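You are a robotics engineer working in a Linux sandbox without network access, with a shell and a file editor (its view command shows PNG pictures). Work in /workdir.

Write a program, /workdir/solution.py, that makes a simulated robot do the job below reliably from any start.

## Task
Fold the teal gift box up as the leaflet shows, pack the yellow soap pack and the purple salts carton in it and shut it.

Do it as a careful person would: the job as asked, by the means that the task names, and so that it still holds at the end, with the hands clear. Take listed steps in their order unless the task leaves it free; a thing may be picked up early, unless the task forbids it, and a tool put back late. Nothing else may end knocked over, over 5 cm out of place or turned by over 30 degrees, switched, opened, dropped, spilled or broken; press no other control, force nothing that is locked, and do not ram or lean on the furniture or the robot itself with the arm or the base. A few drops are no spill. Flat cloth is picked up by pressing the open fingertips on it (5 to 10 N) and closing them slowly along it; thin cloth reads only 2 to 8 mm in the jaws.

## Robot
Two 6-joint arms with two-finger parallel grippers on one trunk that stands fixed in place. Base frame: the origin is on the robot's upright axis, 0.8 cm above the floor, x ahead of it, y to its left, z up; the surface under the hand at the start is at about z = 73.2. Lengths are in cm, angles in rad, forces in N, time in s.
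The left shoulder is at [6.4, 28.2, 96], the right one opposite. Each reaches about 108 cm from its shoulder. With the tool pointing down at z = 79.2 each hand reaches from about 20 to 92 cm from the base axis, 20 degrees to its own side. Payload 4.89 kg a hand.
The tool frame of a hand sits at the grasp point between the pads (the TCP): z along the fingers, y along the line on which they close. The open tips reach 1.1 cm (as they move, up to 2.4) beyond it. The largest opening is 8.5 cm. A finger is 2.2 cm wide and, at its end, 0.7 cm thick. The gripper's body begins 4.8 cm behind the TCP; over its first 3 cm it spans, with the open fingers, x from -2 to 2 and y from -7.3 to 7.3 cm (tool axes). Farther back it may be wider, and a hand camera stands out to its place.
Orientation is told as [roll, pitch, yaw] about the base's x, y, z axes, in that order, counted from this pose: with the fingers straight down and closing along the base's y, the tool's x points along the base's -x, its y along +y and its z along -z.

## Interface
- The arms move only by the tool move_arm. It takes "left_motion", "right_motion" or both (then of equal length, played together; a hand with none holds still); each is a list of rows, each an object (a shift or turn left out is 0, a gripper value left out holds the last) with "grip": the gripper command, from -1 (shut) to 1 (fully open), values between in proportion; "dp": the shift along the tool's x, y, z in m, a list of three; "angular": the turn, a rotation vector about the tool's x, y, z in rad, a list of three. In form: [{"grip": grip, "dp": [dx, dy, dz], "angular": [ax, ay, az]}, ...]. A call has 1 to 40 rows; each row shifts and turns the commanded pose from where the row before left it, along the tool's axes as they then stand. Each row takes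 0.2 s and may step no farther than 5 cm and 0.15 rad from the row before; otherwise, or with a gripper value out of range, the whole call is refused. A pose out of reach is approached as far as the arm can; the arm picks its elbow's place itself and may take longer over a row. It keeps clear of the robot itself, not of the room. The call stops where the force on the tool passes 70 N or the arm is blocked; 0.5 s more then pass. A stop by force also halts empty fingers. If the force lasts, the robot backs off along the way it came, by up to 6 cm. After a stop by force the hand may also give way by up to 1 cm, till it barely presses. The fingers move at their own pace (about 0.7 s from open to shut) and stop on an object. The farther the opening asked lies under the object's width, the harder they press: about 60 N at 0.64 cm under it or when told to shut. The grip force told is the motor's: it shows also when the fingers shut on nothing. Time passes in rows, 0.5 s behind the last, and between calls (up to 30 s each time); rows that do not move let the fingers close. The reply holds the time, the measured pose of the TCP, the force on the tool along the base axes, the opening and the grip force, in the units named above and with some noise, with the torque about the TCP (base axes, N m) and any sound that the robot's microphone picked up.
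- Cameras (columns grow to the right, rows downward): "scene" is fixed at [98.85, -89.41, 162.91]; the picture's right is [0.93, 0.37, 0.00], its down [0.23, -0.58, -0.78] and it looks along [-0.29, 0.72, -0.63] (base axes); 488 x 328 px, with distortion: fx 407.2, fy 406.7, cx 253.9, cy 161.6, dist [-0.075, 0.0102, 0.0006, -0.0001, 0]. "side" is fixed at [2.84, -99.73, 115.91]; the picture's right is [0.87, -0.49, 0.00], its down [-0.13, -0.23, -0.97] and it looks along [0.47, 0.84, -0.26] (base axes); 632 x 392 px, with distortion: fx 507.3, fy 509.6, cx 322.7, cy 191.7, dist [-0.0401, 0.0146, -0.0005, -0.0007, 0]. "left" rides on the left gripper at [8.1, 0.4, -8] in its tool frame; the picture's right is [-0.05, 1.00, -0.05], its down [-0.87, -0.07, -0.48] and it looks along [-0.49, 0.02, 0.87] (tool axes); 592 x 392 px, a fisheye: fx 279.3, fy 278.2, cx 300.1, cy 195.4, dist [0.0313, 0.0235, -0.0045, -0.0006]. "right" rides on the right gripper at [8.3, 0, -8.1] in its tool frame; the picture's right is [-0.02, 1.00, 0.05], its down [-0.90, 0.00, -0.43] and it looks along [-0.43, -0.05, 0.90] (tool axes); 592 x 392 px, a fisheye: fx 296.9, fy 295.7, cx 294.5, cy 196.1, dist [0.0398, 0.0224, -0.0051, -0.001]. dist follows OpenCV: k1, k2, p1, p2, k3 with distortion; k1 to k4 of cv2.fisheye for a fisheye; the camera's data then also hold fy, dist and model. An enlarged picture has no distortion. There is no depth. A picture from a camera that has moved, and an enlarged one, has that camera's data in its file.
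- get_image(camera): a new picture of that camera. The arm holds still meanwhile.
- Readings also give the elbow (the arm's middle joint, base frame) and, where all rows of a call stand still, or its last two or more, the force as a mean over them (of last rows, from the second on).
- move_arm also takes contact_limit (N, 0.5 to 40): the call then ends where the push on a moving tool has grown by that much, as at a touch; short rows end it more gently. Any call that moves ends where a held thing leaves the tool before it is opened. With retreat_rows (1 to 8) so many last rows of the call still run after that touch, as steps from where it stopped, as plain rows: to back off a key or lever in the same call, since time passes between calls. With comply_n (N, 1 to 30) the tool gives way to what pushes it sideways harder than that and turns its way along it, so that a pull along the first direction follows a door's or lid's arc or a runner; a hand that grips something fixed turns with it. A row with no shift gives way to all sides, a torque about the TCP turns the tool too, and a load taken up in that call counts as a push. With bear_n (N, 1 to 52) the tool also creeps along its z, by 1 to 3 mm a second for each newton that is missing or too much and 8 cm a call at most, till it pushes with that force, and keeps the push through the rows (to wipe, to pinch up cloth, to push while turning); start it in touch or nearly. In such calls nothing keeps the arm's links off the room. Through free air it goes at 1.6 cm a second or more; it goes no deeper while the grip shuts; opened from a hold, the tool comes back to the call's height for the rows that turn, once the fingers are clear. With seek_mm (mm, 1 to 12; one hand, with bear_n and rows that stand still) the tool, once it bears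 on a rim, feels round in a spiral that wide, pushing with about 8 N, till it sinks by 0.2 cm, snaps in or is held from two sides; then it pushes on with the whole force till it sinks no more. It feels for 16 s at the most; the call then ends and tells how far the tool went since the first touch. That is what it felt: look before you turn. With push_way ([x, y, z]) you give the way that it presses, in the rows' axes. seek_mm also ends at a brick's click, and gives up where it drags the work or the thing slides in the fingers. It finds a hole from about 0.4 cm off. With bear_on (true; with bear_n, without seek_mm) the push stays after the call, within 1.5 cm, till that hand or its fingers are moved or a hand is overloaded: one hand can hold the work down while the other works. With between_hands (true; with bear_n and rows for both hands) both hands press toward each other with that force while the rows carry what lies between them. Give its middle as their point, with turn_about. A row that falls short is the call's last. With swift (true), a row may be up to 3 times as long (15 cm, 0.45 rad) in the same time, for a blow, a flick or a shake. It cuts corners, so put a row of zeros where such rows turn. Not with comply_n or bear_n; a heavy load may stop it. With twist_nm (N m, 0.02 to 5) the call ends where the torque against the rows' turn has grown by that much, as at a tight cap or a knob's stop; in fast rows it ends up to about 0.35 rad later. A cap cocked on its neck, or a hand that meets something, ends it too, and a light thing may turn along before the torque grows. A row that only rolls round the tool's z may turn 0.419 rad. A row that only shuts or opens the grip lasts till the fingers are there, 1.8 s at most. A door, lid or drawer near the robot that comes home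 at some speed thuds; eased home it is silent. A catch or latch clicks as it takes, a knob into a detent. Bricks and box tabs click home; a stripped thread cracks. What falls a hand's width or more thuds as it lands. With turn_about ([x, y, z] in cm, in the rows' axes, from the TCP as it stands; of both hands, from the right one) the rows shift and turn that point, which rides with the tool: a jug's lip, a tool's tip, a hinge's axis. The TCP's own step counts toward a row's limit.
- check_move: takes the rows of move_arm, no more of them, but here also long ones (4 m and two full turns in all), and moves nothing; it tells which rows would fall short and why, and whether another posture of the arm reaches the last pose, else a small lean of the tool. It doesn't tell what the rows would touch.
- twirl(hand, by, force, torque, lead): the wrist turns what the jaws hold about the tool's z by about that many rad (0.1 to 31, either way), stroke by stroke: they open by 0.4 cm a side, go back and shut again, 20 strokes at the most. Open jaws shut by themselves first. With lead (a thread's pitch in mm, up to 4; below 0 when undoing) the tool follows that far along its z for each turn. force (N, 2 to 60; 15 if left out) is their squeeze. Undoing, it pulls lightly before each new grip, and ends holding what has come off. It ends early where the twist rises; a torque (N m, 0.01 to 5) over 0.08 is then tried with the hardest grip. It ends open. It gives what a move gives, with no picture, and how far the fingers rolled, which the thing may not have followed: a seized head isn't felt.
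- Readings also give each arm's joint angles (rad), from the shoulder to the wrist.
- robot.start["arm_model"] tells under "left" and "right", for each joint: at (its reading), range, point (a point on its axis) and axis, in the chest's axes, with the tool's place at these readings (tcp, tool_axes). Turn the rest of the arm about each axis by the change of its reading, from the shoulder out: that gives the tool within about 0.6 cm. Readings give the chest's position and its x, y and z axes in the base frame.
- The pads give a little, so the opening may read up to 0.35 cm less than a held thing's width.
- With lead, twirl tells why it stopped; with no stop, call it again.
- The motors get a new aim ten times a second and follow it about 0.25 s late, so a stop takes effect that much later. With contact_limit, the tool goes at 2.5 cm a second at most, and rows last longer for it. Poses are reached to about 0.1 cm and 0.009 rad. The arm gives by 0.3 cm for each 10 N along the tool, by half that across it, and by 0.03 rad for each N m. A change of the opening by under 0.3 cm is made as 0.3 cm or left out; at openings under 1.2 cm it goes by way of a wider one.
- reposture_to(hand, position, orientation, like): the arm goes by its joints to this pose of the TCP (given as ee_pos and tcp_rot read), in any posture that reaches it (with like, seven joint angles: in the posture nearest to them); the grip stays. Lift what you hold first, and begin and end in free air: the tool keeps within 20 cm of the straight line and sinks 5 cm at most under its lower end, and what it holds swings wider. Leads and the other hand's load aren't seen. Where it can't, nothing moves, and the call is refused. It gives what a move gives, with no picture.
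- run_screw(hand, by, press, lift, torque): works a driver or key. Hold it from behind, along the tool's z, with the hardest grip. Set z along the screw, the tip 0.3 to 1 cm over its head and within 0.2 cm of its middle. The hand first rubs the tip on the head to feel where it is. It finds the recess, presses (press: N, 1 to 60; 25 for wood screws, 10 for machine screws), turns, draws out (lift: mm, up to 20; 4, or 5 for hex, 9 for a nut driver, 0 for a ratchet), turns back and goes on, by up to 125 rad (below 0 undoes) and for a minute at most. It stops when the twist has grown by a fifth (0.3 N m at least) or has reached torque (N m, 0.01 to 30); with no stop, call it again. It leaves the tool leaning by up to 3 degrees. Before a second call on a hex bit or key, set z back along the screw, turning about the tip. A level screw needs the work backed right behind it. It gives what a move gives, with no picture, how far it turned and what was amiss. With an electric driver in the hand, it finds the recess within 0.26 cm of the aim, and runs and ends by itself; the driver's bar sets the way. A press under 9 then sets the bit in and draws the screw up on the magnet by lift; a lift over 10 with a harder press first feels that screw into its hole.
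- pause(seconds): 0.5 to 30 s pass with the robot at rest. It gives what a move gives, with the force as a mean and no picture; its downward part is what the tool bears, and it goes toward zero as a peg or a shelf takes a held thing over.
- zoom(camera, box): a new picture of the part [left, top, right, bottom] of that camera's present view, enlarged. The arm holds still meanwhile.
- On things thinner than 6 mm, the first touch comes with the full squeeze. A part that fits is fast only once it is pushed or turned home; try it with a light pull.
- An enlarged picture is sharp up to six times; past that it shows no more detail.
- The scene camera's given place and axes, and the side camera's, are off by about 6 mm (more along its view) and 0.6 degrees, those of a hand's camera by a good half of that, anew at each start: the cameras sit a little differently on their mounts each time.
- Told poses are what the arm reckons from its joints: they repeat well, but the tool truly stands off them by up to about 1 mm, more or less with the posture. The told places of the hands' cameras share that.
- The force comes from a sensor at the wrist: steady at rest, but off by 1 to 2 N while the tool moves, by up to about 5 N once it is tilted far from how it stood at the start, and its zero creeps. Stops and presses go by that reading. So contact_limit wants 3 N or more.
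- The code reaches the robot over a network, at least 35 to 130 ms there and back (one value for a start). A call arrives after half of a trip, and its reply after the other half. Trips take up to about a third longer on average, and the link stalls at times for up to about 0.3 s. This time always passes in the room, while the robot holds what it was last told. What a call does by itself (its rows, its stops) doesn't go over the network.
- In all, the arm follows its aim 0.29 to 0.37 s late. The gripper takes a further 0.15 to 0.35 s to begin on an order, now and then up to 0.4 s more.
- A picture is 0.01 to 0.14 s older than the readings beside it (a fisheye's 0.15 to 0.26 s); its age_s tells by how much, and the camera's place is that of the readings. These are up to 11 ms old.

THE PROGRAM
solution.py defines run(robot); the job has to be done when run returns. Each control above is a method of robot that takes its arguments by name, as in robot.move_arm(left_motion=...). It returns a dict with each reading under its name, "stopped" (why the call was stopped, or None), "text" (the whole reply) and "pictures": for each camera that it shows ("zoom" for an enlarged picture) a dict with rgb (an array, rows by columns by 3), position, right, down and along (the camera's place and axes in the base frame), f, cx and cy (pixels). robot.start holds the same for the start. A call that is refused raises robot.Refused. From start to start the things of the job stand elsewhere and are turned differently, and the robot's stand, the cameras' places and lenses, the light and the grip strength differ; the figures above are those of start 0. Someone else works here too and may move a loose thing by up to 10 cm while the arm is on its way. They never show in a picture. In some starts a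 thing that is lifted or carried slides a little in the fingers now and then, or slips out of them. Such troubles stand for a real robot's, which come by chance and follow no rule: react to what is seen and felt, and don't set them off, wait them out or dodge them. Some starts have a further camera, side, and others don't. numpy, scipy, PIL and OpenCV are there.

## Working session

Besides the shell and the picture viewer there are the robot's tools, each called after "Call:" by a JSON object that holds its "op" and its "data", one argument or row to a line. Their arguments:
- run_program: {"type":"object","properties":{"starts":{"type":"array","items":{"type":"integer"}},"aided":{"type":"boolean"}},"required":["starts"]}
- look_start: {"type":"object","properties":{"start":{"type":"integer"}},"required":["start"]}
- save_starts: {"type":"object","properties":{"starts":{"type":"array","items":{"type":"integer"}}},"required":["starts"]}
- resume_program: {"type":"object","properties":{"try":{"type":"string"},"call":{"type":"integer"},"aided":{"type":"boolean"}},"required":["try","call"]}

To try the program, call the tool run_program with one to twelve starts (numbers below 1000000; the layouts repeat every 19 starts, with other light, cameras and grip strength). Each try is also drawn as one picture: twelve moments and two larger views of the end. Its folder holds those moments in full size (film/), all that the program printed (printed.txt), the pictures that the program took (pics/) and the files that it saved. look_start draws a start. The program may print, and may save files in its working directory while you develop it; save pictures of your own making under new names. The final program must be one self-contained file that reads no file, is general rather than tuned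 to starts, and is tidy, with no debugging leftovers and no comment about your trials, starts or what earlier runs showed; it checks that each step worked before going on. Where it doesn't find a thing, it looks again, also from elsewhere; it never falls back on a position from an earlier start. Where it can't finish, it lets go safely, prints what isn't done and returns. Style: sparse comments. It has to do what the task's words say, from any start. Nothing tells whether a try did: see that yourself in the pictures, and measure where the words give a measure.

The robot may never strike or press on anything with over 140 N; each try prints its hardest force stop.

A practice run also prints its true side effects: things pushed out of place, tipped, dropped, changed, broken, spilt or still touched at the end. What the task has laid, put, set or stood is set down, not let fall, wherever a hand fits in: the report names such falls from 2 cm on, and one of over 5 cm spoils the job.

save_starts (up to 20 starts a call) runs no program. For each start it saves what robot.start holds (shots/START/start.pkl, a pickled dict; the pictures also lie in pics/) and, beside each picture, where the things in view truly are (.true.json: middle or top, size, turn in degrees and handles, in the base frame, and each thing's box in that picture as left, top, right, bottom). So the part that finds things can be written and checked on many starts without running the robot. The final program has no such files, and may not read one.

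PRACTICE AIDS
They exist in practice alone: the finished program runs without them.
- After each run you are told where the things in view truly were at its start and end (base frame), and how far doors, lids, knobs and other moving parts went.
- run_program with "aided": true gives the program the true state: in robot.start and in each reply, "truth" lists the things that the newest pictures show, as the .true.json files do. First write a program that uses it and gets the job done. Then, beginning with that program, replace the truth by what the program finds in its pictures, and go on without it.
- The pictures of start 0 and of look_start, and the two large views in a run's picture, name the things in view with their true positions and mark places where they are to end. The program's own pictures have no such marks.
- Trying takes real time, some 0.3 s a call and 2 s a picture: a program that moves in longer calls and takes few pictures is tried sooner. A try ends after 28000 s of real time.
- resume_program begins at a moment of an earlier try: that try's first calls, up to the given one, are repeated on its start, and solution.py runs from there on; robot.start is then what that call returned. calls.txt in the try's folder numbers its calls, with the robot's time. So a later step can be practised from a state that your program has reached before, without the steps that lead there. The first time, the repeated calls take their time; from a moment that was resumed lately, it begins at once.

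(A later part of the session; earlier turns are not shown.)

Call:
{"op": "run_program", "data": {
  "starts": [18,63,71,76,79,80,84,85,87,89,92,93],
  "aided": true
}}

```text
start 18: the program ran to its end; ended at 652 s after 307 calls; force stops 0; side effects: gift soap was dropped, not set down; picture: runs/056_start18/film.png
truly, at the start (base frame, cm): teal gift box middle [49.8, 6.8, 74.4], turned 162.0 degrees; yellow soap pack middle [48.9, -29.3, 75.2], turned -82.0 degrees; teal gift box inside top [49.7, 6.6, 74.6], turned 162.0 degrees; purple salts carton middle [51.2, 44.6, 75.2], turned -91.0 degrees; teal gift box left back ear middle [56.0, -6.0, 74.4], turned to 0.0 degrees (shut 90.0, open 0.0); teal gift box left lid wing middle [51.9, -15.4, 74.4], turned to 0.0 degrees (shut 90.0, open 0.0); teal gift box back wall middle [46.6, -3.1, 74.4], turned to -0.0 degrees (shut 90.0, open 0.0); teal gift box lid middle [43.7, -12.4, 74.4], turned to 0.0 degrees (shut 90.0, open 0.0); teal gift box left side middle [59.1, 3.8, 74.4], turned to -0.0 degrees (shut 90.0, open 0.0); teal gift box lid flap middle [40.9, -21.3, 74.4], turned to 0.0 degrees (shut 90.0, open 0.0); teal gift box right lid wing middle [35.3, -10.1, 74.4], turned to 0.0 degrees (shut 90.0, open 0.0); teal gift box right back ear middle [37.3, -0.1, 74.4], turned to 0.0 degrees (shut 90.0, open 0.0); towel middle [71.1, 52.9, 76.9], its own corners [[72.2, 43.6, 74.6], [77.3, 52.7, 74.6], [75.6, 64.4, 74.6], [66.3, 44.8, 77.6]], 20% lying open; teal gift box inner wall middle [54.7, 22.3, 74.4], turned to 0.0 degrees (shut 90.0, open 0.0); teal gift box left front ear middle [62.2, 13.6, 74.4], turned to -0.0 degrees (shut 90.0, open 0.0); teal gift box right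 side middle [40.4, 9.7, 74.4], turned to -0.0 degrees (shut 90.0, open 0.0)
truly, at the end (base frame, cm): teal gift box middle [49.9, 14.8, 74.4], turned -178.0 degrees; yellow soap pack middle [49.7, 17.6, 75.5], turned 2.0 degrees; teal gift box inside top [49.9, 14.6, 74.6], turned -178.0 degrees; purple salts carton middle [49.9, 12.3, 75.5], turned -178.0 degrees; teal gift box wall top middle [49.6, 22.2, 79.8], turned to 88.7 degrees (shut 90.0, open 0.0); teal gift box right back ear middle [45.9, 7.3, 77.1], turned to 89.5 degrees (shut 90.0, open 0.0); teal gift box right front ear middle [45.4, 22.0, 77.1], turned to 89.6 degrees (shut 90.0, open 0.0); teal gift box back wall middle [50.1, 7.1, 77.1], turned to 88.8 degrees (shut 90.0, open 0.0); teal gift box front wall middle [49.6, 22.5, 77.1], turned to 89.5 degrees (shut 90.0, open 0.0); teal gift box inner wall middle [49.7, 21.8, 77.1], turned to 90.5 degrees (shut 90.0, open 0.0); teal gift box right lid wing middle [43.4, 14.2, 77.4], turned to 95.5 degrees (shut 90.0, open 0.0); teal gift box lid flap middle [49.7, 21.4, 76.9], turned to 86.1 degrees (shut 90.0, open 0.0); teal gift box right side middle [42.7, 14.6, 77.1], turned to 89.6 degrees (shut 90.0, open 0.0); teal gift box lid middle [49.9, 14.2, 79.4], turned to 93.8 degrees (shut 90.0, open 0.0); teal gift box left back ear middle [54.3, 7.6, 77.1], turned to 89.6 degrees (shut 90.0, open 0.0); teal gift box left front ear middle [53.8, 22.3, 77.1], turned to 89.6 degrees (shut 90.0, open 0.0)
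truly, parts that move: teal gift box left back ear turns from 90 (shut) to 0 (open) degrees: 0 at the start, -71.2 to 148.8 on the way, 89.6 at the end; teal gift box left lid wing turns from 90 (shut) to 0 (open) degrees: 0 at the start, 0 to 161.8 on the way, 96 at the end; teal gift box back wall turns from 90 (shut) to 0 (open) degrees: -0 at the start, -1.3 to 90.5 on the way, 88.8 at the end; teal gift box lid turns from 90 (shut) to 0 (open) degrees: 0 at the start, -0.7 to 93.8 on the way, 93.8 at the end; teal gift box left side turns from 90 (shut) to 0 (open) degrees: -0 at the start, -0 to 158.7 on the way, 90.2 at the end; teal gift box lid flap turns from 90 (shut) to 0 (open) degrees: 0 at the start, 0 to 108.5 on the way, 86.1 at the end; teal gift box right lid wing turns from 90 (shut) to 0 (open) degrees: 0 at the start, 0 to 160.8 on the way, 95.5 at the end; teal gift box right back ear turns from 90 (shut) to 0 (open) degrees: 0 at the start, -69.8 to 147.9 on the way, 89.5 at the end
pack the soap: the right hand was stopped (stopped in row 18 (right hand): the held thing left the tool; the commanded pose is now the measured one)
The box is folded, packed and shut.

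start 63: the program ran to its end; ended at 622 s after 296 calls; force stops 0; side effects: none; picture: runs/056_start63/film.png
truly, at the start (base frame, cm): teal gift box middle [77.5, 10.1, 74.6], turned 84.0 degrees; yellow soap pack middle [68.5, 44.7, 75.4], turned -149.0 degrees; teal gift box inside top [77.3, 10.1, 74.7], turned 84.0 degrees; purple salts carton middle [82.3, -27.8, 75.4], turned 157.0 degrees; teal gift box right back ear middle [68.2, 20.8, 74.6], turned to 0.0 degrees (shut 90.0, open 0.0); teal gift box right lid wing middle [58.0, 20.7, 74.6], turned to 0.0 degrees (shut 90.0, open 0.0); teal gift box right side middle [78.4, 19.8, 74.6], turned to -0.0 degrees (shut 90.0, open 0.0); teal gift box left back ear middle [66.3, 1.3, 74.6], turned to 0.0 degrees (shut 90.0, open 0.0); teal gift box left lid wing middle [56.3, 3.4, 74.6], turned to 0.0 degrees (shut 90.0, open 0.0); teal gift box left side middle [76.5, 0.3, 74.6], turned to -0.0 degrees (shut 90.0, open 0.0); teal gift box back wall middle [67.2, 11.1, 74.6], turned to -0.0 degrees (shut 90.0, open 0.0); teal gift box lid middle [57.5, 12.0, 74.6], turned to 0.0 degrees (shut 90.0, open 0.0); teal gift box lid flap middle [48.2, 12.9, 74.6], turned to 0.0 degrees (shut 90.0, open 0.0); teal gift box right front ear middle [88.6, 18.8, 74.6], turned to -0.0 degrees (shut 90.0, open 0.0); teal gift box left front ear middle [86.8, -0.7, 74.6], turned to -0.0 degrees (shut 90.0, open 0.0); towel middle [93.7, 56.3, 77.0], its own corners [[95.2, 47.1, 74.7], [99.9, 56.4, 74.7], [97.7, 68.0, 74.7], [89.2, 48.0, 77.7]], 20% lying open
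truly, at the end (base frame, cm): teal gift box middle [65.9, 2.6, 74.6], turned -2.0 degrees; yellow soap pack middle [65.6, 0.2, 75.7], turned 178.0 degrees; teal gift box inside top [65.9, 2.8, 74.7], turned -2.0 degrees; purple salts carton middle [65.9, 5.8, 75.7], turned 178.0 degrees; teal gift box wall top middle [65.7, -4.7, 79.9], turned to 87.6 degrees (shut 90.0, open 0.0); teal gift box left back ear middle [61.9, 10.1, 77.3], turned to 89.6 degrees (shut 90.0, open 0.0); teal gift box left front ear middle [61.5, -4.6, 77.3], turned to 89.6 degrees (shut 90.0, open 0.0); teal gift box back wall middle [66.1, 10.3, 77.3], turned to 89.0 degrees (shut 90.0, open 0.0); teal gift box front wall middle [65.7, -5.1, 77.3], turned to 89.5 degrees (shut 90.0, open 0.0); teal gift box inner wall middle [65.7, -4.3, 77.3], turned to 91.7 degrees (shut 90.0, open 0.0); teal gift box left lid wing middle [59.4, 3.2, 77.5], turned to 95.5 degrees (shut 90.0, open 0.0); teal gift box left side middle [58.7, 2.8, 77.3], turned to 89.6 degrees (shut 90.0, open 0.0); teal gift box lid flap middle [65.7, -3.9, 77.0], turned to 86.4 degrees (shut 90.0, open 0.0); teal gift box lid middle [65.9, 3.2, 79.6], turned to 93.6 degrees (shut 90.0, open 0.0); teal gift box right back ear middle [70.3, 9.8, 77.3], turned to 89.6 degrees (shut 90.0, open 0.0); teal gift box right front ear middle [69.9, -4.8, 77.3], turned to 89.6 degrees (shut 90.0, open 0.0)
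truly, parts that move: teal gift box right back ear turns from 90 (shut) to 0 (open) degrees: 0 at the start, -71.4 to 149.6 on the way, 89.6 at the end; teal gift box right lid wing turns from 90 (shut) to 0 (open) degrees: 0 at the start, 0 to 161.4 on the way, 95.8 at the end; teal gift box right side turns from 90 (shut) to 0 (open) degrees: -0 at the start, -0 to 158.7 on the way, 89.6 at the end; teal gift box left back ear turns from 90 (shut) to 0 (open) degrees: 0 at the start, -68.1 to 149.4 on the way, 89.6 at the end; teal gift box left lid wing turns from 90 (shut) to 0 (open) degrees: 0 at the start, 0 to 160.9 on the way, 95.5 at the end; teal gift box left side turns from 90 (shut) to 0 (open) degrees: -0 at the start, -0 to 157.7 on the way, 89.6 at the end; teal gift box back wall turns from 90 (shut) to 0 (open) degrees: -0 at the start, -0.8 to 90.5 on the way, 89 at the end; teal gift box lid turns from 90 (shut) to 0 (open) degrees: 0 at the start, -0.2 to 93.6 on the way, 93.6 at the end
The box is folded, packed and shut.

start 71: the program ran to its end; ended at 626 s after 302 calls; force stops 0; side effects: none; picture: runs/056_start71/film.png
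truly, at the start (base frame, cm): teal gift box middle [69.7, 3.9, 74.6], turned 49.0 degrees; yellow soap pack middle [70.4, -29.0, 75.4], turned 150.0 degrees; teal gift box inside top [69.6, 4.0, 74.7], turned 49.0 degrees; purple salts carton middle [71.3, 39.5, 75.4], turned -20.0 degrees; teal gift box right lid wing middle [59.8, 23.8, 74.6], turned to 0.0 degrees (shut 90.0, open 0.0); teal gift box lid middle [54.4, 17.0, 74.6], turned to 0.0 degrees (shut 90.0, open 0.0); teal gift box lid flap middle [47.3, 23.0, 74.6], turned to 0.0 degrees (shut 90.0, open 0.0); teal gift box right back ear middle [68.3, 18.0, 74.6], turned to 0.0 degrees (shut 90.0, open 0.0); teal gift box back wall middle [61.9, 10.6, 74.6], turned to -0.0 degrees (shut 90.0, open 0.0); teal gift box left lid wing middle [48.5, 10.6, 74.6], turned to 0.0 degrees (shut 90.0, open 0.0); teal gift box left back ear middle [55.5, 3.1, 74.6], turned to 0.0 degrees (shut 90.0, open 0.0); yellow t-shirt middle [91.7, -42.0, 78.2], its own corners (two of the hem, then the upper outer ends) [[99.9, -41.2, 74.9], [92.8, -42.4, 74.9], [87.3, -31.8, 74.9], [97.5, -49.4, 74.9]], the middle of its top edge [83.2, -39.6, 75.1], 20% lying open; teal gift box right side middle [76.1, 11.4, 74.6], turned to -0.0 degrees (shut 90.0, open 0.0); teal gift box left front ear middle [71.1, -10.2, 74.6], turned to -0.0 degrees (shut 90.0, open 0.0); white washing tub middle [92.1, -41.0, 77.9], turned 90.0 degrees; teal gift box left side middle [63.3, -3.6, 74.6], turned to -0.0 degrees (shut 90.0, open 0.0)
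truly, at the end (base frame, cm): teal gift box middle [59.1, -8.9, 74.6], turned -1.0 degrees; yellow soap pack middle [58.8, -11.5, 75.7], turned 179.0 degrees; teal gift box inside top [59.1, -8.8, 74.7], turned -1.0 degrees; purple salts carton middle [59.0, -6.0, 75.7], turned -1.0 degrees; teal gift box wall top middle [59.0, -16.3, 79.9], turned to 90.0 degrees (shut 90.0, open 0.0); teal gift box left back ear middle [55.0, -1.5, 77.2], turned to 89.5 degrees (shut 90.0, open 0.0); teal gift box left front ear middle [54.8, -16.2, 77.2], turned to 89.6 degrees (shut 90.0, open 0.0); teal gift box back wall middle [59.3, -1.2, 77.2], turned to 88.4 degrees (shut 90.0, open 0.0); teal gift box front wall middle [59.0, -16.6, 77.2], turned to 89.5 degrees (shut 90.0, open 0.0); teal gift box inner wall middle [59.0, -15.9, 77.2], turned to 89.3 degrees (shut 90.0, open 0.0); teal gift box left lid wing middle [52.6, -8.4, 77.5], turned to 94.8 degrees (shut 90.0, open 0.0); teal gift box lid flap middle [59.0, -15.5, 77.0], turned to 85.7 degrees (shut 90.0, open 0.0); teal gift box left side middle [52.0, -8.8, 77.2], turned to 89.7 degrees (shut 90.0, open 0.0); teal gift box lid middle [59.1, -8.3, 79.5], turned to 94.2 degrees (shut 90.0, open 0.0); teal gift box right back ear middle [63.5, -1.7, 77.2], turned to 89.5 degrees (shut 90.0, open 0.0); teal gift box right front ear middle [63.2, -16.4, 77.2], turned to 89.6 degrees (shut 90.0, open 0.0)
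truly, parts that move: teal gift box right lid wing turns from 90 (shut) to 0 (open) degrees: 0 at the start, 0 to 161.5 on the way, 95.6 at the end; teal gift box lid turns from 90 (shut) to 0 (open) degrees: 0 at the start, -0.2 to 94.2 on the way, 94.2 at the end; teal gift box lid flap turns from 90 (shut) to 0 (open) degrees: 0 at the start, 0 to 113.3 on the way, 85.7 at the end; teal gift box right back ear turns from 90 (shut) to 0 (open) degrees: 0 at the start, -70.3 to 148.7 on the way, 89.5 at the end; teal gift box back wall turns from 90 (shut) to 0 (open) degrees: -0 at the start, -1.1 to 90.5 on the way, 88.4 at the end; teal gift box left lid wing turns from 90 (shut) to 0 (open) degrees: 0 at the start, 0 to 160 on the way, 94.8 at the end; teal gift box left back ear turns from 90 (shut) to 0 (open) degrees: 0 at the start, -60.7 to 148.9 on the way, 89.5 at the end; teal gift box right side turns from 90 (shut) to 0 (open) degrees: -0 at the start, -0 to 158.4 on the way, 89.7 at the end
The box is folded, packed and shut.

start 76: the program ran to its end; ended at 589 s after 269 calls; force stops 0; side effects: none; picture: runs/056_start76/film.png
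truly, at the start (base frame, cm): teal gift box middle [67.9, 8.7, 73.4], turned 107.0 degrees; yellow soap pack middle [70.0, -27.1, 74.2], turned -119.0 degrees; teal gift box inside top [67.7, 8.7, 73.5], turned 107.0 degrees; purple salts carton middle [58.9, 42.5, 74.2], turned -157.0 degrees; teal gift box left lid wing middle [51.0, -5.7, 73.4], turned to 0.0 degrees (shut 90.0, open 0.0); teal gift box left back ear middle [61.0, -3.7, 73.4], turned to 0.0 degrees (shut 90.0, open 0.0); teal gift box lid middle [48.7, 2.7, 73.4], turned to 0.0 degrees (shut 90.0, open 0.0); teal gift box right back ear middle [55.2, 15.0, 73.4], turned to 0.0 degrees (shut 90.0, open 0.0); teal gift box lid flap middle [39.8, -0.1, 73.4], turned to 0.0 degrees (shut 90.0, open 0.0); teal gift box back wall middle [58.0, 5.6, 73.4], turned to -0.0 degrees (shut 90.0, open 0.0); teal gift box left side middle [70.8, -0.6, 73.4], turned to -0.0 degrees (shut 90.0, open 0.0); teal gift box right lid wing middle [45.8, 10.9, 73.4], turned to 0.0 degrees (shut 90.0, open 0.0); teal gift box right side middle [64.9, 18.1, 73.4], turned to -0.0 degrees (shut 90.0, open 0.0); teal gift box right front ear middle [74.7, 21.1, 73.4], turned to -0.0 degrees (shut 90.0, open 0.0); teal gift box left front ear middle [80.6, 2.4, 73.4], turned to -0.0 degrees (shut 90.0, open 0.0)
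truly, at the end (base frame, cm): teal gift box middle [54.9, 8.5, 73.4], turned -178.0 degrees; yellow soap pack middle [54.7, 10.9, 74.5], turned -178.0 degrees; teal gift box inside top [54.9, 8.3, 73.5], turned -178.0 degrees; purple salts carton middle [54.9, 5.1, 74.5], turned -179.0 degrees; teal gift box wall top middle [54.6, 15.8, 78.7], turned to 88.3 degrees (shut 90.0, open 0.0); teal gift box right back ear middle [50.8, 1.0, 76.0], turned to 89.6 degrees (shut 90.0, open 0.0); teal gift box right front ear middle [50.4, 15.7, 76.0], turned to 89.6 degrees (shut 90.0, open 0.0); teal gift box back wall middle [55.1, 0.8, 76.0], turned to 89.3 degrees (shut 90.0, open 0.0); teal gift box front wall middle [54.6, 16.1, 76.0], turned to 89.5 degrees (shut 90.0, open 0.0); teal gift box inner wall middle [54.6, 15.4, 76.1], turned to 90.9 degrees (shut 90.0, open 0.0); teal gift box right lid wing middle [48.4, 7.9, 76.3], turned to 95.5 degrees (shut 90.0, open 0.0); teal gift box lid flap middle [54.7, 15.0, 75.8], turned to 86.6 degrees (shut 90.0, open 0.0); teal gift box right side middle [47.7, 8.2, 76.0], turned to 89.6 degrees (shut 90.0, open 0.0); teal gift box lid middle [54.9, 7.9, 78.3], turned to 93.4 degrees (shut 90.0, open 0.0); teal gift box left back ear middle [59.3, 1.3, 76.0], turned to 89.6 degrees (shut 90.0, open 0.0); teal gift box left front ear middle [58.9, 15.9, 76.0], turned to 89.6 degrees (shut 90.0, open 0.0)
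truly, parts that move: teal gift box left lid wing turns from 90 (shut) to 0 (open) degrees: 0 at the start, 0 to 161.4 on the way, 95.7 at the end; teal gift box left back ear turns from 90 (shut) to 0 (open) degrees: 0 at the start, -71.9 to 148.9 on the way, 89.6 at the end; teal gift box lid turns from 90 (shut) to 0 (open) degrees: 0 at the start, -0.3 to 93.4 on the way, 93.4 at the end; teal gift box right back ear turns from 90 (shut) to 0 (open) degrees: 0 at the start, -71 to 147.6 on the way, 89.6 at the end; teal gift box lid flap turns from 90 (shut) to 0 (open) degrees: 0 at the start, 0 to 106.7 on the way, 86.6 at the end; teal gift box back wall turns from 90 (shut) to 0 (open) degrees: -0 at the start, -1.3 to 90.5 on the way, 89.3 at the end; teal gift box left side turns from 90 (shut) to 0 (open) degrees: -0 at the start, -0 to 158.9 on the way, 89.6 at the end; teal gift box right lid wing turns from 90 (shut) to 0 (open) degrees: 0 at the start, 0 to 161 on the way, 95.5 at the end
The box is folded, packed and shut.

start 79: the program ran to its end; ended at 617 s after 291 calls; force stops 0; side effects: none; picture: runs/056_start79/film.png
truly, at the start (base frame, cm): teal gift box middle [71.0, 6.3, 74.8], turned 103.0 degrees; yellow soap pack middle [70.9, 31.7, 75.6], turned -39.0 degrees; teal gift box inside top [70.8, 6.3, 75.0], turned 103.0 degrees; purple salts carton middle [66.5, -38.4, 75.6], turned -56.0 degrees; teal gift box right back ear middle [58.8, 13.6, 74.8], turned to 0.0 degrees (shut 90.0, open 0.0); teal gift box right side middle [68.8, 15.9, 74.8], turned to -0.0 degrees (shut 90.0, open 0.0); teal gift box left back ear middle [63.1, -5.5, 74.8], turned to 0.0 degrees (shut 90.0, open 0.0); teal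 gift box left lid wing middle [53.0, -6.7, 74.8], turned to 0.0 degrees (shut 90.0, open 0.0); teal gift box right lid wing middle [49.1, 10.3, 74.8], turned to 0.0 degrees (shut 90.0, open 0.0); teal gift box back wall middle [60.9, 4.0, 74.8], turned to -0.0 degrees (shut 90.0, open 0.0); teal gift box left side middle [73.1, -3.2, 74.8], turned to -0.0 degrees (shut 90.0, open 0.0); teal gift box right front ear middle [78.8, 18.2, 74.8], turned to -0.0 degrees (shut 90.0, open 0.0); teal gift box lid middle [51.3, 1.8, 74.8], turned to 0.0 degrees (shut 90.0, open 0.0); teal gift box lid flap middle [42.2, -0.2, 74.8], turned to 0.0 degrees (shut 90.0, open 0.0); teal gift box front wall middle [81.0, 8.6, 74.8], turned to -0.0 degrees (shut 90.0, open 0.0); teal gift box left front ear middle [83.1, -0.9, 74.8], turned to -0.0 degrees (shut 90.0, open 0.0)
truly, at the end (base frame, cm): teal gift box middle [58.8, 8.4, 74.8], turned -178.0 degrees; yellow soap pack middle [58.6, 11.0, 75.9], turned 2.0 degrees; teal gift box inside top [58.8, 8.2, 75.0], turned -178.0 degrees; purple salts carton middle [58.8, 5.4, 75.9], turned 2.0 degrees; teal gift box wall top middle [58.5, 15.8, 80.1], turned to 88.1 degrees (shut 90.0, open 0.0); teal gift box right back ear middle [54.8, 0.9, 77.5], turned to 89.6 degrees (shut 90.0, open 0.0); teal gift box right front ear middle [54.3, 15.6, 77.5], turned to 89.6 degrees (shut 90.0, open 0.0); teal gift box back wall middle [59.0, 0.7, 77.5], turned to 89.3 degrees (shut 90.0, open 0.0); teal gift box front wall middle [58.5, 16.1, 77.5], turned to 89.5 degrees (shut 90.0, open 0.0); teal gift box inner wall middle [58.5, 15.4, 77.5], turned to 91.1 degrees (shut 90.0, open 0.0); teal gift box right lid wing middle [52.3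, 7.8, 77.8], turned to 95.4 degrees (shut 90.0, open 0.0); teal gift box lid flap middle [58.5, 15.0, 77.3], turned to 86.7 degrees (shut 90.0, open 0.0); teal gift box right side middle [51.6, 8.2, 77.5], turned to 89.6 degrees (shut 90.0, open 0.0); teal gift box lid middle [58.8, 7.8, 79.8], turned to 93.4 degrees (shut 90.0, open 0.0); teal gift box left back ear middle [63.3, 1.2, 77.5], turned to 89.6 degrees (shut 90.0, open 0.0); teal gift box left front ear middle [62.7, 15.9, 77.5], turned to 89.6 degrees (shut 90.0, open 0.0)
truly, parts that move: teal gift box right back ear turns from 90 (shut) to 0 (open) degrees: 0 at the start, -70.5 to 148.7 on the way, 89.6 at the end; teal gift box right side turns from 90 (shut) to 0 (open) degrees: -0 at the start, -0 to 158.5 on the way, 89.6 at the end; teal gift box left back ear turns from 90 (shut) to 0 (open) degrees: 0 at the start, -72 to 150.2 on the way, 89.6 at the end; teal gift box left lid wing turns from 90 (shut) to 0 (open) degrees: 0 at the start, 0 to 161.9 on the way, 96 at the end; teal gift box right lid wing turns from 90 (shut) to 0 (open) degrees: 0 at the start, 0 to 160.8 on the way, 95.4 at the end; teal gift box back wall turns from 90 (shut) to 0 (open) degrees: -0 at the start, -1.2 to 90.5 on the way, 89.3 at the end; teal gift box left side turns from 90 (shut) to 0 (open) degrees: -0 at the start, -0 to 158.9 on the way, 89.6 at the end; teal gift box right front ear turns from 90 (shut) to 0 (open) degrees: -0 at the start, -70.6 to 150 on the way, 89.6 at the end
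The box is folded, packed and shut.

start 80: the program ran to its end; ended at 647 s after 319 calls; force stops 0; side effects: none; picture: runs/056_start80/film.png
truly, at the start (base frame, cm): teal gift box middle [64.8, 5.5, 73.5], turned 156.0 degrees; yellow soap pack middle [65.4, 36.6, 74.3], turned 93.0 degrees; teal gift box inside top [64.8, 5.3, 73.7], turned 156.0 degrees; purple salts carton middle [62.3, -34.4, 74.3], turned -117.0 degrees; teal gift box left lid wing middle [64.6, -16.7, 73.5], turned to 0.0 degrees (shut 90.0, open 0.0); teal gift box lid flap middle [53.0, -21.5, 73.5], turned to 0.0 degrees (shut 90.0, open 0.0); teal gift box lid middle [56.7, -12.9, 73.5], turned to 0.0 degrees (shut 90.0, open 0.0); teal gift box left back ear middle [69.7, -7.8, 73.5], turned to 0.0 degrees (shut 90.0, open 0.0); teal gift box back wall middle [60.7, -4.0, 73.5], turned to -0.0 degrees (shut 90.0, open 0.0); teal gift box inner wall middle [71.4, 20.4, 73.5], turned to 0.0 degrees (shut 90.0, open 0.0); teal gift box right lid wing middle [48.6, -9.7, 73.5], turned to 0.0 degrees (shut 90.0, open 0.0); teal gift box right front ear middle [60.0, 18.8, 73.5], turned to -0.0 degrees (shut 90.0, open 0.0); teal gift box wall top middle [70.2, 17.7, 73.5], turned to -0.0 degrees (shut 90.0, open 0.0); towel middle [90.7, 41.6, 75.9], its own corners [[90.3, 32.3, 73.7], [96.8, 40.4, 73.7], [97.0, 52.2, 73.7], [84.6, 34.3, 76.6]], 20% lying open; teal gift box front wall middle [69.0, 14.9, 73.5], turned to -0.0 degrees (shut 90.0, open 0.0); teal gift box left side middle [73.8, 1.5, 73.5], turned to -0.0 degrees (shut 90.0, open 0.0)
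truly, at the end (base frame, cm): teal gift box middle [58.8, 8.5, 73.5], turned -179.0 degrees; yellow soap pack middle [58.8, 11.3, 74.6], turned -178.0 degrees; teal gift box inside top [58.8, 8.3, 73.7], turned -179.0 degrees; purple salts carton middle [58.8, 5.9, 74.6], turned -178.0 degrees; teal gift box wall top middle [58.7, 15.8, 78.8], turned to 88.0 degrees (shut 90.0, open 0.0); teal gift box right back ear middle [54.8, 1.0, 76.2], turned to 89.6 degrees (shut 90.0, open 0.0); teal gift box right front ear middle [54.4, 15.7, 76.2], turned to 89.6 degrees (shut 90.0, open 0.0); teal gift box back wall middle [59.0, 0.8, 76.2], turned to 89.1 degrees (shut 90.0, open 0.0); teal gift box front wall middle [58.6, 16.2, 76.2], turned to 89.5 degrees (shut 90.0, open 0.0); teal gift box inner wall middle [58.7, 15.5, 76.2], turned to 91.2 degrees (shut 90.0, open 0.0); teal gift box right lid wing middle [52.3, 8.0, 76.5], turned to 95.5 degrees (shut 90.0, open 0.0); teal gift box lid flap middle [58.7, 15.1, 76.0], turned to 86.4 degrees (shut 90.0, open 0.0); teal gift box right side middle [51.7, 8.3, 76.2], turned to 89.6 degrees (shut 90.0, open 0.0); teal gift box lid middle [58.9, 7.9, 78.5], turned to 93.6 degrees (shut 90.0, open 0.0); teal gift box left back ear middle [63.3, 1.3, 76.2], turned to 89.6 degrees (shut 90.0, open 0.0); teal gift box left front ear middle [62.9, 15.9, 76.2], turned to 89.6 degrees (shut 90.0, open 0.0)
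truly, parts that move: teal gift box left lid wing turns from 90 (shut) to 0 (open) degrees: 0 at the start, 0 to 161.7 on the way, 95.9 at the end; teal gift box lid flap turns from 90 (shut) to 0 (open) degrees: 0 at the start, 0 to 107.2 on the way, 86.4 at the end; teal gift box lid turns from 90 (shut) to 0 (open) degrees: 0 at the start, -0.3 to 93.6 on the way, 93.6 at the end; teal gift box left back ear turns from 90 (shut) to 0 (open) degrees: 0 at the start, -69.4 to 148.7 on the way, 89.6 at the end; teal gift box back wall turns from 90 (shut) to 0 (open) degrees: -0 at the start, -1.2 to 90.5 on the way, 89.1 at the end; teal gift box inner wall turns from 90 (shut) to 0 (open) degrees: 0 at the start, 0 to 134.1 on the way, 91.2 at the end; teal gift box right lid wing turns from 90 (shut) to 0 (open) degrees: 0 at the start, 0 to 161.1 on the way, 95.5 at the end; teal gift box right front ear turns from 90 (shut) to 0 (open) degrees: -0 at the start, -67.8 to 149.5 on the way, 89.6 at the end
The box is folded, packed and shut.

start 84: the program ran to its end; ended at 662 s after 328 calls; force stops 0; side effects: none; picture: runs/056_start84/film.png
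truly, at the start (base frame, cm): teal gift box middle [66.5, 3.7, 74.6], turned 141.0 degrees; yellow soap pack middle [59.5, 37.8, 75.4], turned 105.0 degrees; teal gift box inside top [66.4, 3.6, 74.7], turned 141.0 degrees; purple salts carton middle [64.1, -31.8, 75.4], turned -12.0 degrees; towel middle [77.4, 48.1, 77.0], its own corners [[78.5, 38.9, 74.7], [83.6, 47.9, 74.7], [82.1, 59.6, 74.7], [72.5, 40.1, 77.7]], 20% lying open; teal gift box left lid wing middle [60.5, -17.7, 74.6], turned to 0.0 degrees (shut 90.0, open 0.0); teal gift box left back ear middle [67.7, -10.4, 74.6], turned to 0.0 degrees (shut 90.0, open 0.0); yellow t-shirt middle [86.1, -41.7, 78.2], its own corners (two of the hem, then the upper outer ends) [[94.3, -40.4, 75.0], [87.2, -42.0, 75.0], [81.2, -31.7, 75.0], [92.2, -48.8, 75.0]], the middle of its top edge [77.5, -39.7, 75.1], 20% lying open; white washing tub middle [86.4, -40.7, 78.1], turned 93.0 degrees; teal gift box lid middle [53.9, -12.0, 74.6], turned to 0.0 degrees (shut 90.0, open 0.0); teal gift box lid flap middle [48.1, -19.3, 74.6], turned to 0.0 degrees (shut 90.0, open 0.0); teal gift box right front ear middle [65.2, 17.8, 74.6], turned to -0.0 degrees (shut 90.0, open 0.0); teal gift box back wall middle [60.0, -4.4, 74.6], turned to -0.0 degrees (shut 90.0, open 0.0); teal gift box left side middle [74.1, -2.4, 74.6], turned to -0.0 degrees (shut 90.0, open 0.0); teal gift box inner wall middle [76.6, 16.4, 74.6], turned to 0.0 degrees (shut 90.0, open 0.0); teal gift box wall top middle [74.8, 14.1, 74.6], turned to -0.0 degrees (shut 90.0, open 0.0)
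truly, at the end (base frame, cm): teal gift box middle [53.8, 9.6, 74.6], turned -178.0 degrees; yellow soap pack middle [53.6, 12.1, 75.7], turned -178.0 degrees; teal gift box inside top [53.8, 9.4, 74.7], turned -178.0 degrees; purple salts carton middle [53.8, 6.6, 75.7], turned 2.0 degrees; teal gift box wall top middle [53.5, 16.9, 79.9], turned to 88.7 degrees (shut 90.0, open 0.0); teal gift box right back ear middle [49.8, 2.1, 77.2], turned to 89.5 degrees (shut 90.0, open 0.0); teal gift box right front ear middle [49.3, 16.7, 77.2], turned to 89.6 degrees (shut 90.0, open 0.0); teal gift box back wall middle [54.0, 1.8, 77.2], turned to 88.5 degrees (shut 90.0, open 0.0); teal gift box front wall middle [53.5, 17.2, 77.2], turned to 89.5 degrees (shut 90.0, open 0.0); teal gift box inner wall middle [53.5, 16.5, 77.3], turned to 90.5 degrees (shut 90.0, open 0.0); teal gift box right lid wing middle [47.3, 8.9, 77.5], turned to 95.4 degrees (shut 90.0, open 0.0); teal gift box lid flap middle [53.5, 16.1, 77.0], turned to 85.7 degrees (shut 90.0, open 0.0); teal gift box right side middle [46.6, 9.3, 77.2], turned to 89.6 degrees (shut 90.0, open 0.0); teal gift box lid middle [53.8, 8.9, 79.5], turned to 94.2 degrees (shut 90.0, open 0.0); teal gift box left back ear middle [58.3, 2.4, 77.2], turned to 89.5 degrees (shut 90.0, open 0.0); teal gift box left front ear middle [57.7, 17.0, 77.2], turned to 89.6 degrees (shut 90.0, open 0.0)
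truly, parts that move: teal gift box left lid wing turns from 90 (shut) to 0 (open) degrees: 0 at the start, 0 to 161.9 on the way, 96.1 at the end; teal gift box left back ear turns from 90 (shut) to 0 (open) degrees: 0 at the start, -71.1 to 149.7 on the way, 89.5 at the end; teal gift box lid turns from 90 (shut) to 0 (open) degrees: 0 at the start, -0.4 to 94.2 on the way, 94.2 at the end; teal gift box lid flap turns from 90 (shut) to 0 (open) degrees: 0 at the start, 0 to 104 on the way, 85.7 at the end; teal gift box right front ear turns from 90 (shut) to 0 (open) degrees: -0 at the start, -68.5 to 149.9 on the way, 89.6 at the end; teal gift box back wall turns from 90 (shut) to 0 (open) degrees: -0 at the start, -1.2 to 90.5 on the way, 88.5 at the end; teal gift box left side turns from 90 (shut) to 0 (open) degrees: -0 at the start, -0 to 158.7 on the way, 89.6 at the end; teal gift box inner wall turns from 90 (shut) to 0 (open) degrees: 0 at the start, 0 to 126.1 on the way, 90.5 at the end
The box is folded, packed and shut.

start 85: the program ran to its end; ended at 657 s after 332 calls; force stops 0; side effects: none; picture: runs/056_start85/film.png
truly, at the start (base frame, cm): teal gift box middle [59.9, 6.1, 74.1], turned 41.0 degrees; yellow soap pack middle [59.9, 37.8, 74.9], turned -28.0 degrees; teal gift box inside top [59.8, 6.3, 74.2], turned 41.0 degrees; purple salts carton middle [71.3, -31.0, 74.9], turned 79.0 degrees; teal gift box left front ear middle [59.2, -8.0, 74.1], turned to -0.0 degrees (shut 90.0, open 0.0); teal gift box right lid wing middle [53.0, 27.3, 74.1], turned to 0.0 degrees (shut 90.0, open 0.0); teal gift box right back ear middle [60.5, 20.3, 74.1], turned to 0.0 degrees (shut 90.0, open 0.0);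 teal gift box left side middle [52.5, -0.3, 74.1], turned to -0.0 degrees (shut 90.0, open 0.0); teal gift box inner wall middle [70.6, -6.1, 74.1], turned to 0.0 degrees (shut 90.0, open 0.0); teal gift box wall top middle [68.6, -3.9, 74.1], turned to -0.0 degrees (shut 90.0, open 0.0); teal gift box lid middle [46.6, 21.3, 74.1], turned to 0.0 degrees (shut 90.0, open 0.0); teal gift box front wall middle [66.7, -1.6, 74.1], turned to -0.0 degrees (shut 90.0, open 0.0); teal gift box lid flap middle [40.5, 28.3, 74.1], turned to 0.0 degrees (shut 90.0, open 0.0); teal gift box back wall middle [53.1, 13.9, 74.1], turned to -0.0 degrees (shut 90.0, open 0.0); teal gift box right side middle [67.3, 12.6, 74.1], turned to -0.0 degrees (shut 90.0, open 0.0); teal gift box left lid wing middle [39.9, 15.8, 74.1], turned to 0.0 degrees (shut 90.0, open 0.0)
truly, at the end (base frame, cm): teal gift box middle [59.1, -8.9, 74.1], turned -1.0 degrees; yellow soap pack middle [59.5, -11.6, 75.2], turned -1.0 degrees; teal gift box inside top [59.1, -8.7, 74.2], turned -1.0 degrees; purple salts carton middle [59.1, -6.2, 75.2], turned -1.0 degrees; teal gift box wall top middle [59.0, -16.3, 79.4], turned to 88.0 degrees (shut 90.0, open 0.0); teal gift box left back ear middle [55.0, -1.5, 76.7], turned to 89.5 degrees (shut 90.0, open 0.0); teal gift box left front ear middle [54.8, -16.2, 76.7], turned to 89.6 degrees (shut 90.0, open 0.0); teal gift box back wall middle [59.2, -1.2, 76.7], turned to 88.1 degrees (shut 90.0, open 0.0); teal gift box front wall middle [59.0, -16.6, 76.7], turned to 89.5 degrees (shut 90.0, open 0.0); teal gift box inner wall middle [59.0, -15.9, 76.8], turned to 91.3 degrees (shut 90.0, open 0.0); teal gift box left lid wing middle [52.6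, -8.4, 77.0], turned to 94.2 degrees (shut 90.0, open 0.0); teal gift box lid flap middle [59.0, -15.4, 76.5], turned to 85.3 degrees (shut 90.0, open 0.0); teal gift box left side middle [52.0, -8.8, 76.7], turned to 89.7 degrees (shut 90.0, open 0.0); teal gift box lid middle [59.1, -8.2, 79.0], turned to 94.5 degrees (shut 90.0, open 0.0); teal gift box right back ear middle [63.5, -1.6, 76.7], turned to 89.5 degrees (shut 90.0, open 0.0); teal gift box right front ear middle [63.2, -16.3, 76.7], turned to 89.6 degrees (shut 90.0, open 0.0)
truly, parts that move: teal gift box left front ear turns from 90 (shut) to 0 (open) degrees: -0 at the start, -68.1 to 150.6 on the way, 89.6 at the end; teal gift box right lid wing turns from 90 (shut) to 0 (open) degrees: 0 at the start, 0 to 161.8 on the way, 95.9 at the end; teal gift box right back ear turns from 90 (shut) to 0 (open) degrees: 0 at the start, -71.3 to 148.7 on the way, 89.5 at the end; teal gift box left side turns from 90 (shut) to 0 (open) degrees: -0 at the start, -0 to 157.7 on the way, 89.7 at the end; teal gift box inner wall turns from 90 (shut) to 0 (open) degrees: 0 at the start, 0 to 127.7 on the way, 91.3 at the end; teal gift box wall top turns from 90 (shut) to 0 (open) degrees: -0 at the start, -0 to 89.1 on the way, 88 at the end; teal gift box lid turns from 90 (shut) to 0 (open) degrees: 0 at the start, -1 to 94.5 on the way, 94.5 at the end; teal gift box front wall turns from 90 (shut) to 0 (open) degrees: -0 at the start, -0 to 90.5 on the way, 89.5 at the end
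pack the soap: the soap pack is not squarely in the jaws
The box is folded, packed and shut.

start 87: the program ran to its end; ended at 688 s after 345 calls; force stops 0; side effects: none; picture: runs/056_start87/film.png
truly, at the start (base frame, cm): teal gift box middle [56.3, 9.0, 74.3], turned 85.0 degrees; yellow soap pack middle [67.4, 25.3, 75.1], turned -4.0 degrees; teal gift box inside top [56.2, 9.0, 74.5], turned 85.0 degrees; purple salts carton middle [52.6, -42.6, 75.1], turned 3.0 degrees; towel middle [81.6, 37.5, 76.8], its own corners [[81.6, 28.2, 74.5], [87.7, 36.6, 74.5], [87.4, 48.4, 74.5], [75.8, 30.0, 77.5]], 20% lying open; teal gift box right side middle [57.2, 18.8, 74.3], turned to -0.0 degrees (shut 90.0, open 0.0); teal gift box right front ear middle [67.4, 17.8, 74.3], turned to -0.0 degrees (shut 90.0, open 0.0); teal gift box right back ear middle [47.0, 19.7, 74.3], turned to 0.0 degrees (shut 90.0, open 0.0); teal gift box front wall middle [66.6, 8.0, 74.3], turned to -0.0 degrees (shut 90.0, open 0.0); teal gift box wall top middle [69.6, 7.8, 74.3], turned to -0.0 degrees (shut 90.0, open 0.0); teal gift box left front ear middle [65.6, -1.7, 74.3], turned to -0.0 degrees (shut 90.0, open 0.0); teal gift box inner wall middle [72.5, 7.5, 74.3], turned to 0.0 degrees (shut 90.0, open 0.0); teal gift box left side middle [55.4, -0.8, 74.3], turned to -0.0 degrees (shut 90.0, open 0.0); teal gift box back wall middle [46.0, 10.0, 74.3], turned to -0.0 degrees (shut 90.0, open 0.0); teal gift box right lid wing middle [36.8, 19.6, 74.3], turned to 0.0 degrees (shut 90.0, open 0.0); gift box leaflet middle [94.6, -8.4, 87.5], turned -93.0 degrees
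truly, at the end (base frame, cm): teal gift box middle [58.5, -8.7, 74.3], turned 2.0 degrees; yellow soap pack middle [58.7, -11.5, 75.4], turned 2.0 degrees; teal gift box inside top [58.5, -8.5, 74.5], turned 2.0 degrees; purple salts carton middle [58.3, -6.2, 75.4], turned 2.0 degrees; teal gift box left lid wing middle [51.3, 9.8, 81.1], turned to 94.8 degrees (shut 90.0, open 0.0); teal gift box lid flap middle [57.5, 17.8, 83.9], turned to 48.6 degrees (shut 90.0, open 0.0); teal gift box wall top middle [58.7, -16.0, 79.7], turned to 88.8 degrees (shut 90.0, open 0.0); teal gift box lid middle [57.8, 10.5, 79.1], turned to -0.7 degrees (shut 90.0, open 0.0); teal gift box left back ear middle [54.0, -1.4, 77.0], turned to 87.7 degrees (shut 90.0, open 0.0); teal gift box left front ear middle [54.5, -16.2, 77.0], turned to 89.6 degrees (shut 90.0, open 0.0); teal gift box front wall middle [58.7, -16.4, 77.0], turned to 89.5 degrees (shut 90.0, open 0.0); teal gift box inner wall middle [58.7, -15.7, 77.0], turned to 90.4 degrees (shut 90.0, open 0.0); teal gift box right lid wing middle [64.3, 10.3, 81.1], turned to 95.6 degrees (shut 90.0, open 0.0); teal gift box left side middle [51.3, -8.9, 77.0], turned to 89.2 degrees (shut 90.0, open 0.0); teal gift box back wall middle [58.1, 1.4, 75.4], turned to 22.8 degrees (shut 90.0, open 0.0); teal gift box right back ear middle [62.5, -1.1, 77.0], turned to 87.8 degrees (shut 90.0, open 0.0)
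truly, parts that move: teal gift box right side turns from 90 (shut) to 0 (open) degrees: -0 at the start, -0 to 158.1 on the way, 89.2 at the end; teal gift box right front ear turns from 90 (shut) to 0 (open) degrees: -0 at the start, -69.5 to 147.5 on the way, 89.6 at the end; teal gift box right back ear turns from 90 (shut) to 0 (open) degrees: 0 at the start, -69.5 to 149.8 on the way, 87.8 at the end; teal gift box front wall turns from 90 (shut) to 0 (open) degrees: -0 at the start, -0 to 90.5 on the way, 89.5 at the end; teal gift box wall top turns from 90 (shut) to 0 (open) degrees: -0 at the start, -0 to 90.1 on the way, 88.8 at the end; teal gift box left front ear turns from 90 (shut) to 0 (open) degrees: -0 at the start, -69.5 to 152.4 on the way, 89.6 at the end; teal gift box inner wall turns from 90 (shut) to 0 (open) degrees: 0 at the start, 0 to 129.1 on the way, 90.4 at the end; teal gift box left side turns from 90 (shut) to 0 (open) degrees: -0 at the start, -0 to 158.1 on the way, 89.2 at the end
shut the lid: the left hand was stopped (stopped in row 9 (left hand): the arm was blocked; the commanded pose is now the measured one)
shut the lid: the left hand was stopped (stopped in row 3 (left hand): the arm was blocked (forearm on something outside); the commanded pose is now the measured one)
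shut the lid: the left hand was stopped (stopped in row 4 (left hand): the arm was blocked; the commanded pose is now the measured one)
shut the lid: the left hand was stopped (stopped in row 3 (left hand): the arm was blocked (forearm on something outside); the commanded pose is now the measured one)
shut the lid: the left hand was stopped (stopped in row 8 (left hand): the arm was blocked; the commanded pose is now the measured one)
Stopped: could not shut the lid. Not done: shut the lid.

start 89: the program ran to its end; ended at 670 s after 327 calls; force stops 0; side effects: none; picture: runs/056_start89/film.png
truly, at the start (base frame, cm): teal gift box middle [59.1, -0.4, 74.8], turned -37.0 degrees; yellow soap pack middle [58.7, -31.7, 75.7], turned -3.0 degrees; teal gift box inside top [59.2, -0.2, 75.0], turned -37.0 degrees; purple salts carton middle [62.9, 37.8, 75.6], turned -109.0 degrees; towel middle [80.7, 48.2, 77.3], its own corners [[81.6, 38.9, 75.0], [87.0, 47.8, 75.0], [85.7, 59.6, 75.0], [75.7, 40.3, 78.0]], 20% lying open; teal gift box left lid wing middle [64.6, 21.2, 74.8], turned to 0.0 degrees (shut 90.0, open 0.0); teal gift box right front ear middle [60.6, -14.5, 74.8], turned to -0.0 degrees (shut 90.0, open 0.0); teal gift box lid flap middle [77.0, 23.0, 74.8], turned to 0.0 degrees (shut 90.0, open 0.0); teal gift box wall top middle [51.0, -10.9, 74.8], turned to -0.0 degrees (shut 90.0, open 0.0); teal gift box inner wall middle [49.2, -13.3, 74.8], turned to 0.0 degrees (shut 90.0, open 0.0); teal gift box front wall middle [52.8, -8.6, 74.8], turned to -0.0 degrees (shut 90.0, open 0.0); teal gift box lid middle [71.3, 15.6, 74.8], turned to 0.0 degrees (shut 90.0, open 0.0); teal gift box right side middle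 [66.9, -6.4, 74.8], turned to -0.0 degrees (shut 90.0, open 0.0); teal gift box left back ear middle [57.6, 13.7, 74.8], turned to 0.0 degrees (shut 90.0, open 0.0); teal gift box left front ear middle [45.1, -2.6, 74.8], turned to -0.0 degrees (shut 90.0, open 0.0); teal gift box left side middle [51.3, 5.6, 74.8], turned to -0.0 degrees (shut 90.0, open 0.0)
truly, at the end (base frame, cm): teal gift box middle [57.2, -7.9, 74.8], turned -1.0 degrees; yellow soap pack middle [57.0, -10.5, 76.0], turned -2.0 degrees; teal gift box inside top [57.2, -7.7, 75.0], turned -1.0 degrees; purple salts carton middle [57.1, -5.0, 75.9], turned 178.0 degrees; teal gift box wall top middle [57.0, -15.2, 80.2], turned to 88.5 degrees (shut 90.0, open 0.0); teal gift box left back ear middle [53.0, -0.5, 77.5], turned to 89.5 degrees (shut 90.0, open 0.0); teal gift box left front ear middle [52.8, -15.2, 77.5], turned to 89.6 degrees (shut 90.0, open 0.0); teal gift box back wall middle [57.3, -0.1, 77.5], turned to 87.8 degrees (shut 90.0, open 0.0); teal gift box front wall middle [57.0, -15.6, 77.5], turned to 89.5 degrees (shut 90.0, open 0.0); teal gift box inner wall middle [57.1, -14.9, 77.5], turned to 90.8 degrees (shut 90.0, open 0.0); teal gift box left lid wing middle [50.6, -7.3, 77.8], turned to 95.0 degrees (shut 90.0, open 0.0); teal gift box lid flap middle [57.1, -14.4, 77.3], turned to 84.9 degrees (shut 90.0, open 0.0); teal gift box left side middle [50.0, -7.8, 77.5], turned to 89.7 degrees (shut 90.0, open 0.0); teal gift box lid middle [57.2, -7.2, 79.8], turned to 94.8 degrees (shut 90.0, open 0.0); teal gift box right back ear middle [61.5, -0.6, 77.5], turned to 89.5 degrees (shut 90.0, open 0.0); teal gift box right front ear middle [61.3, -15.3, 77.5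], turned to 89.6 degrees (shut 90.0, open 0.0)
truly, parts that move: teal gift box left lid wing turns from 90 (shut) to 0 (open) degrees: 0 at the start, 0 to 160.2 on the way, 95 at the end; teal gift box right front ear turns from 90 (shut) to 0 (open) degrees: -0 at the start, -71.7 to 148.8 on the way, 89.6 at the end; teal gift box lid flap turns from 90 (shut) to 0 (open) degrees: 0 at the start, 0 to 110.6 on the way, 84.9 at the end; teal gift box wall top turns from 90 (shut) to 0 (open) degrees: -0 at the start, -0 to 89.8 on the way, 88.5 at the end; teal gift box inner wall turns from 90 (shut) to 0 (open) degrees: 0 at the start, 0 to 122.1 on the way, 90.8 at the end; teal gift box front wall turns from 90 (shut) to 0 (open) degrees: -0 at the start, -0 to 90.6 on the way, 89.5 at the end; teal gift box lid turns from 90 (shut) to 0 (open) degrees: 0 at the start, -0.2 to 94.8 on the way, 94.8 at the end; teal gift box right side turns from 90 (shut) to 0 (open) degrees: -0 at the start, -0 to 158.8 on the way, 89.7 at the end
set the soap pack aside: the soap pack is not squarely in the jaws
The box is folded, packed and shut.

start 92: the program ran to its end; ended at 652 s after 319 calls; force stops 0; side effects: none; picture: runs/056_start92/film.png
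truly, at the start (base frame, cm): teal gift box middle [77.0, 4.2, 74.9], turned 45.0 degrees; yellow soap pack middle [65.2, -36.9, 75.8], turned -35.0 degrees; teal gift box inside top [76.9, 4.3, 75.1], turned 45.0 degrees; purple salts carton middle [70.3, 34.0, 75.7], turned 163.0 degrees; teal gift box right lid wing middle [68.8, 24.8, 74.9], turned to 0.0 degrees (shut 90.0, open 0.0); teal gift box lid flap middle [56.3, 25.1, 74.9], turned to 0.0 degrees (shut 90.0, open 0.0); teal gift box lid middle [62.8, 18.5, 74.9], turned to 0.0 degrees (shut 90.0, open 0.0); teal gift box right back ear middle [76.7, 18.4, 74.9], turned to 0.0 degrees (shut 90.0, open 0.0); teal gift box back wall middle [69.7, 11.5, 74.9], turned to -0.0 degrees (shut 90.0, open 0.0); teal gift box left lid wing middle [56.4, 12.6, 74.9], turned to 0.0 degrees (shut 90.0, open 0.0); teal gift box right side middle [84.0, 11.1, 74.9], turned to -0.0 degrees (shut 90.0, open 0.0); teal gift box left front ear middle [77.3, -10.0, 74.9], turned to -0.0 degrees (shut 90.0, open 0.0); teal gift box left back ear middle [62.8, 4.6, 74.9], turned to 0.0 degrees (shut 90.0, open 0.0); towel middle [96.3, 43.2, 77.4], its own corners [[95.9, 33.9, 75.1], [102.4, 41.9, 75.1], [102.8, 53.7, 75.1], [90.2, 36.0, 78.1]], 20% lying open; teal gift box left side middle [70.0, -2.7, 74.9], turned to -0.0 degrees (shut 90.0, open 0.0); yellow t-shirt middle [90.3, -46.9, 78.6], its own corners (two of the hem, then the upper outer ends) [[98.6, -47.0, 75.3], [91.4, -47.4, 75.3], [87.1, -36.2, 75.3], [95.3, -54.9, 75.3]], the middle of its top edge [82.2, -43.5, 75.5], 20% lying open
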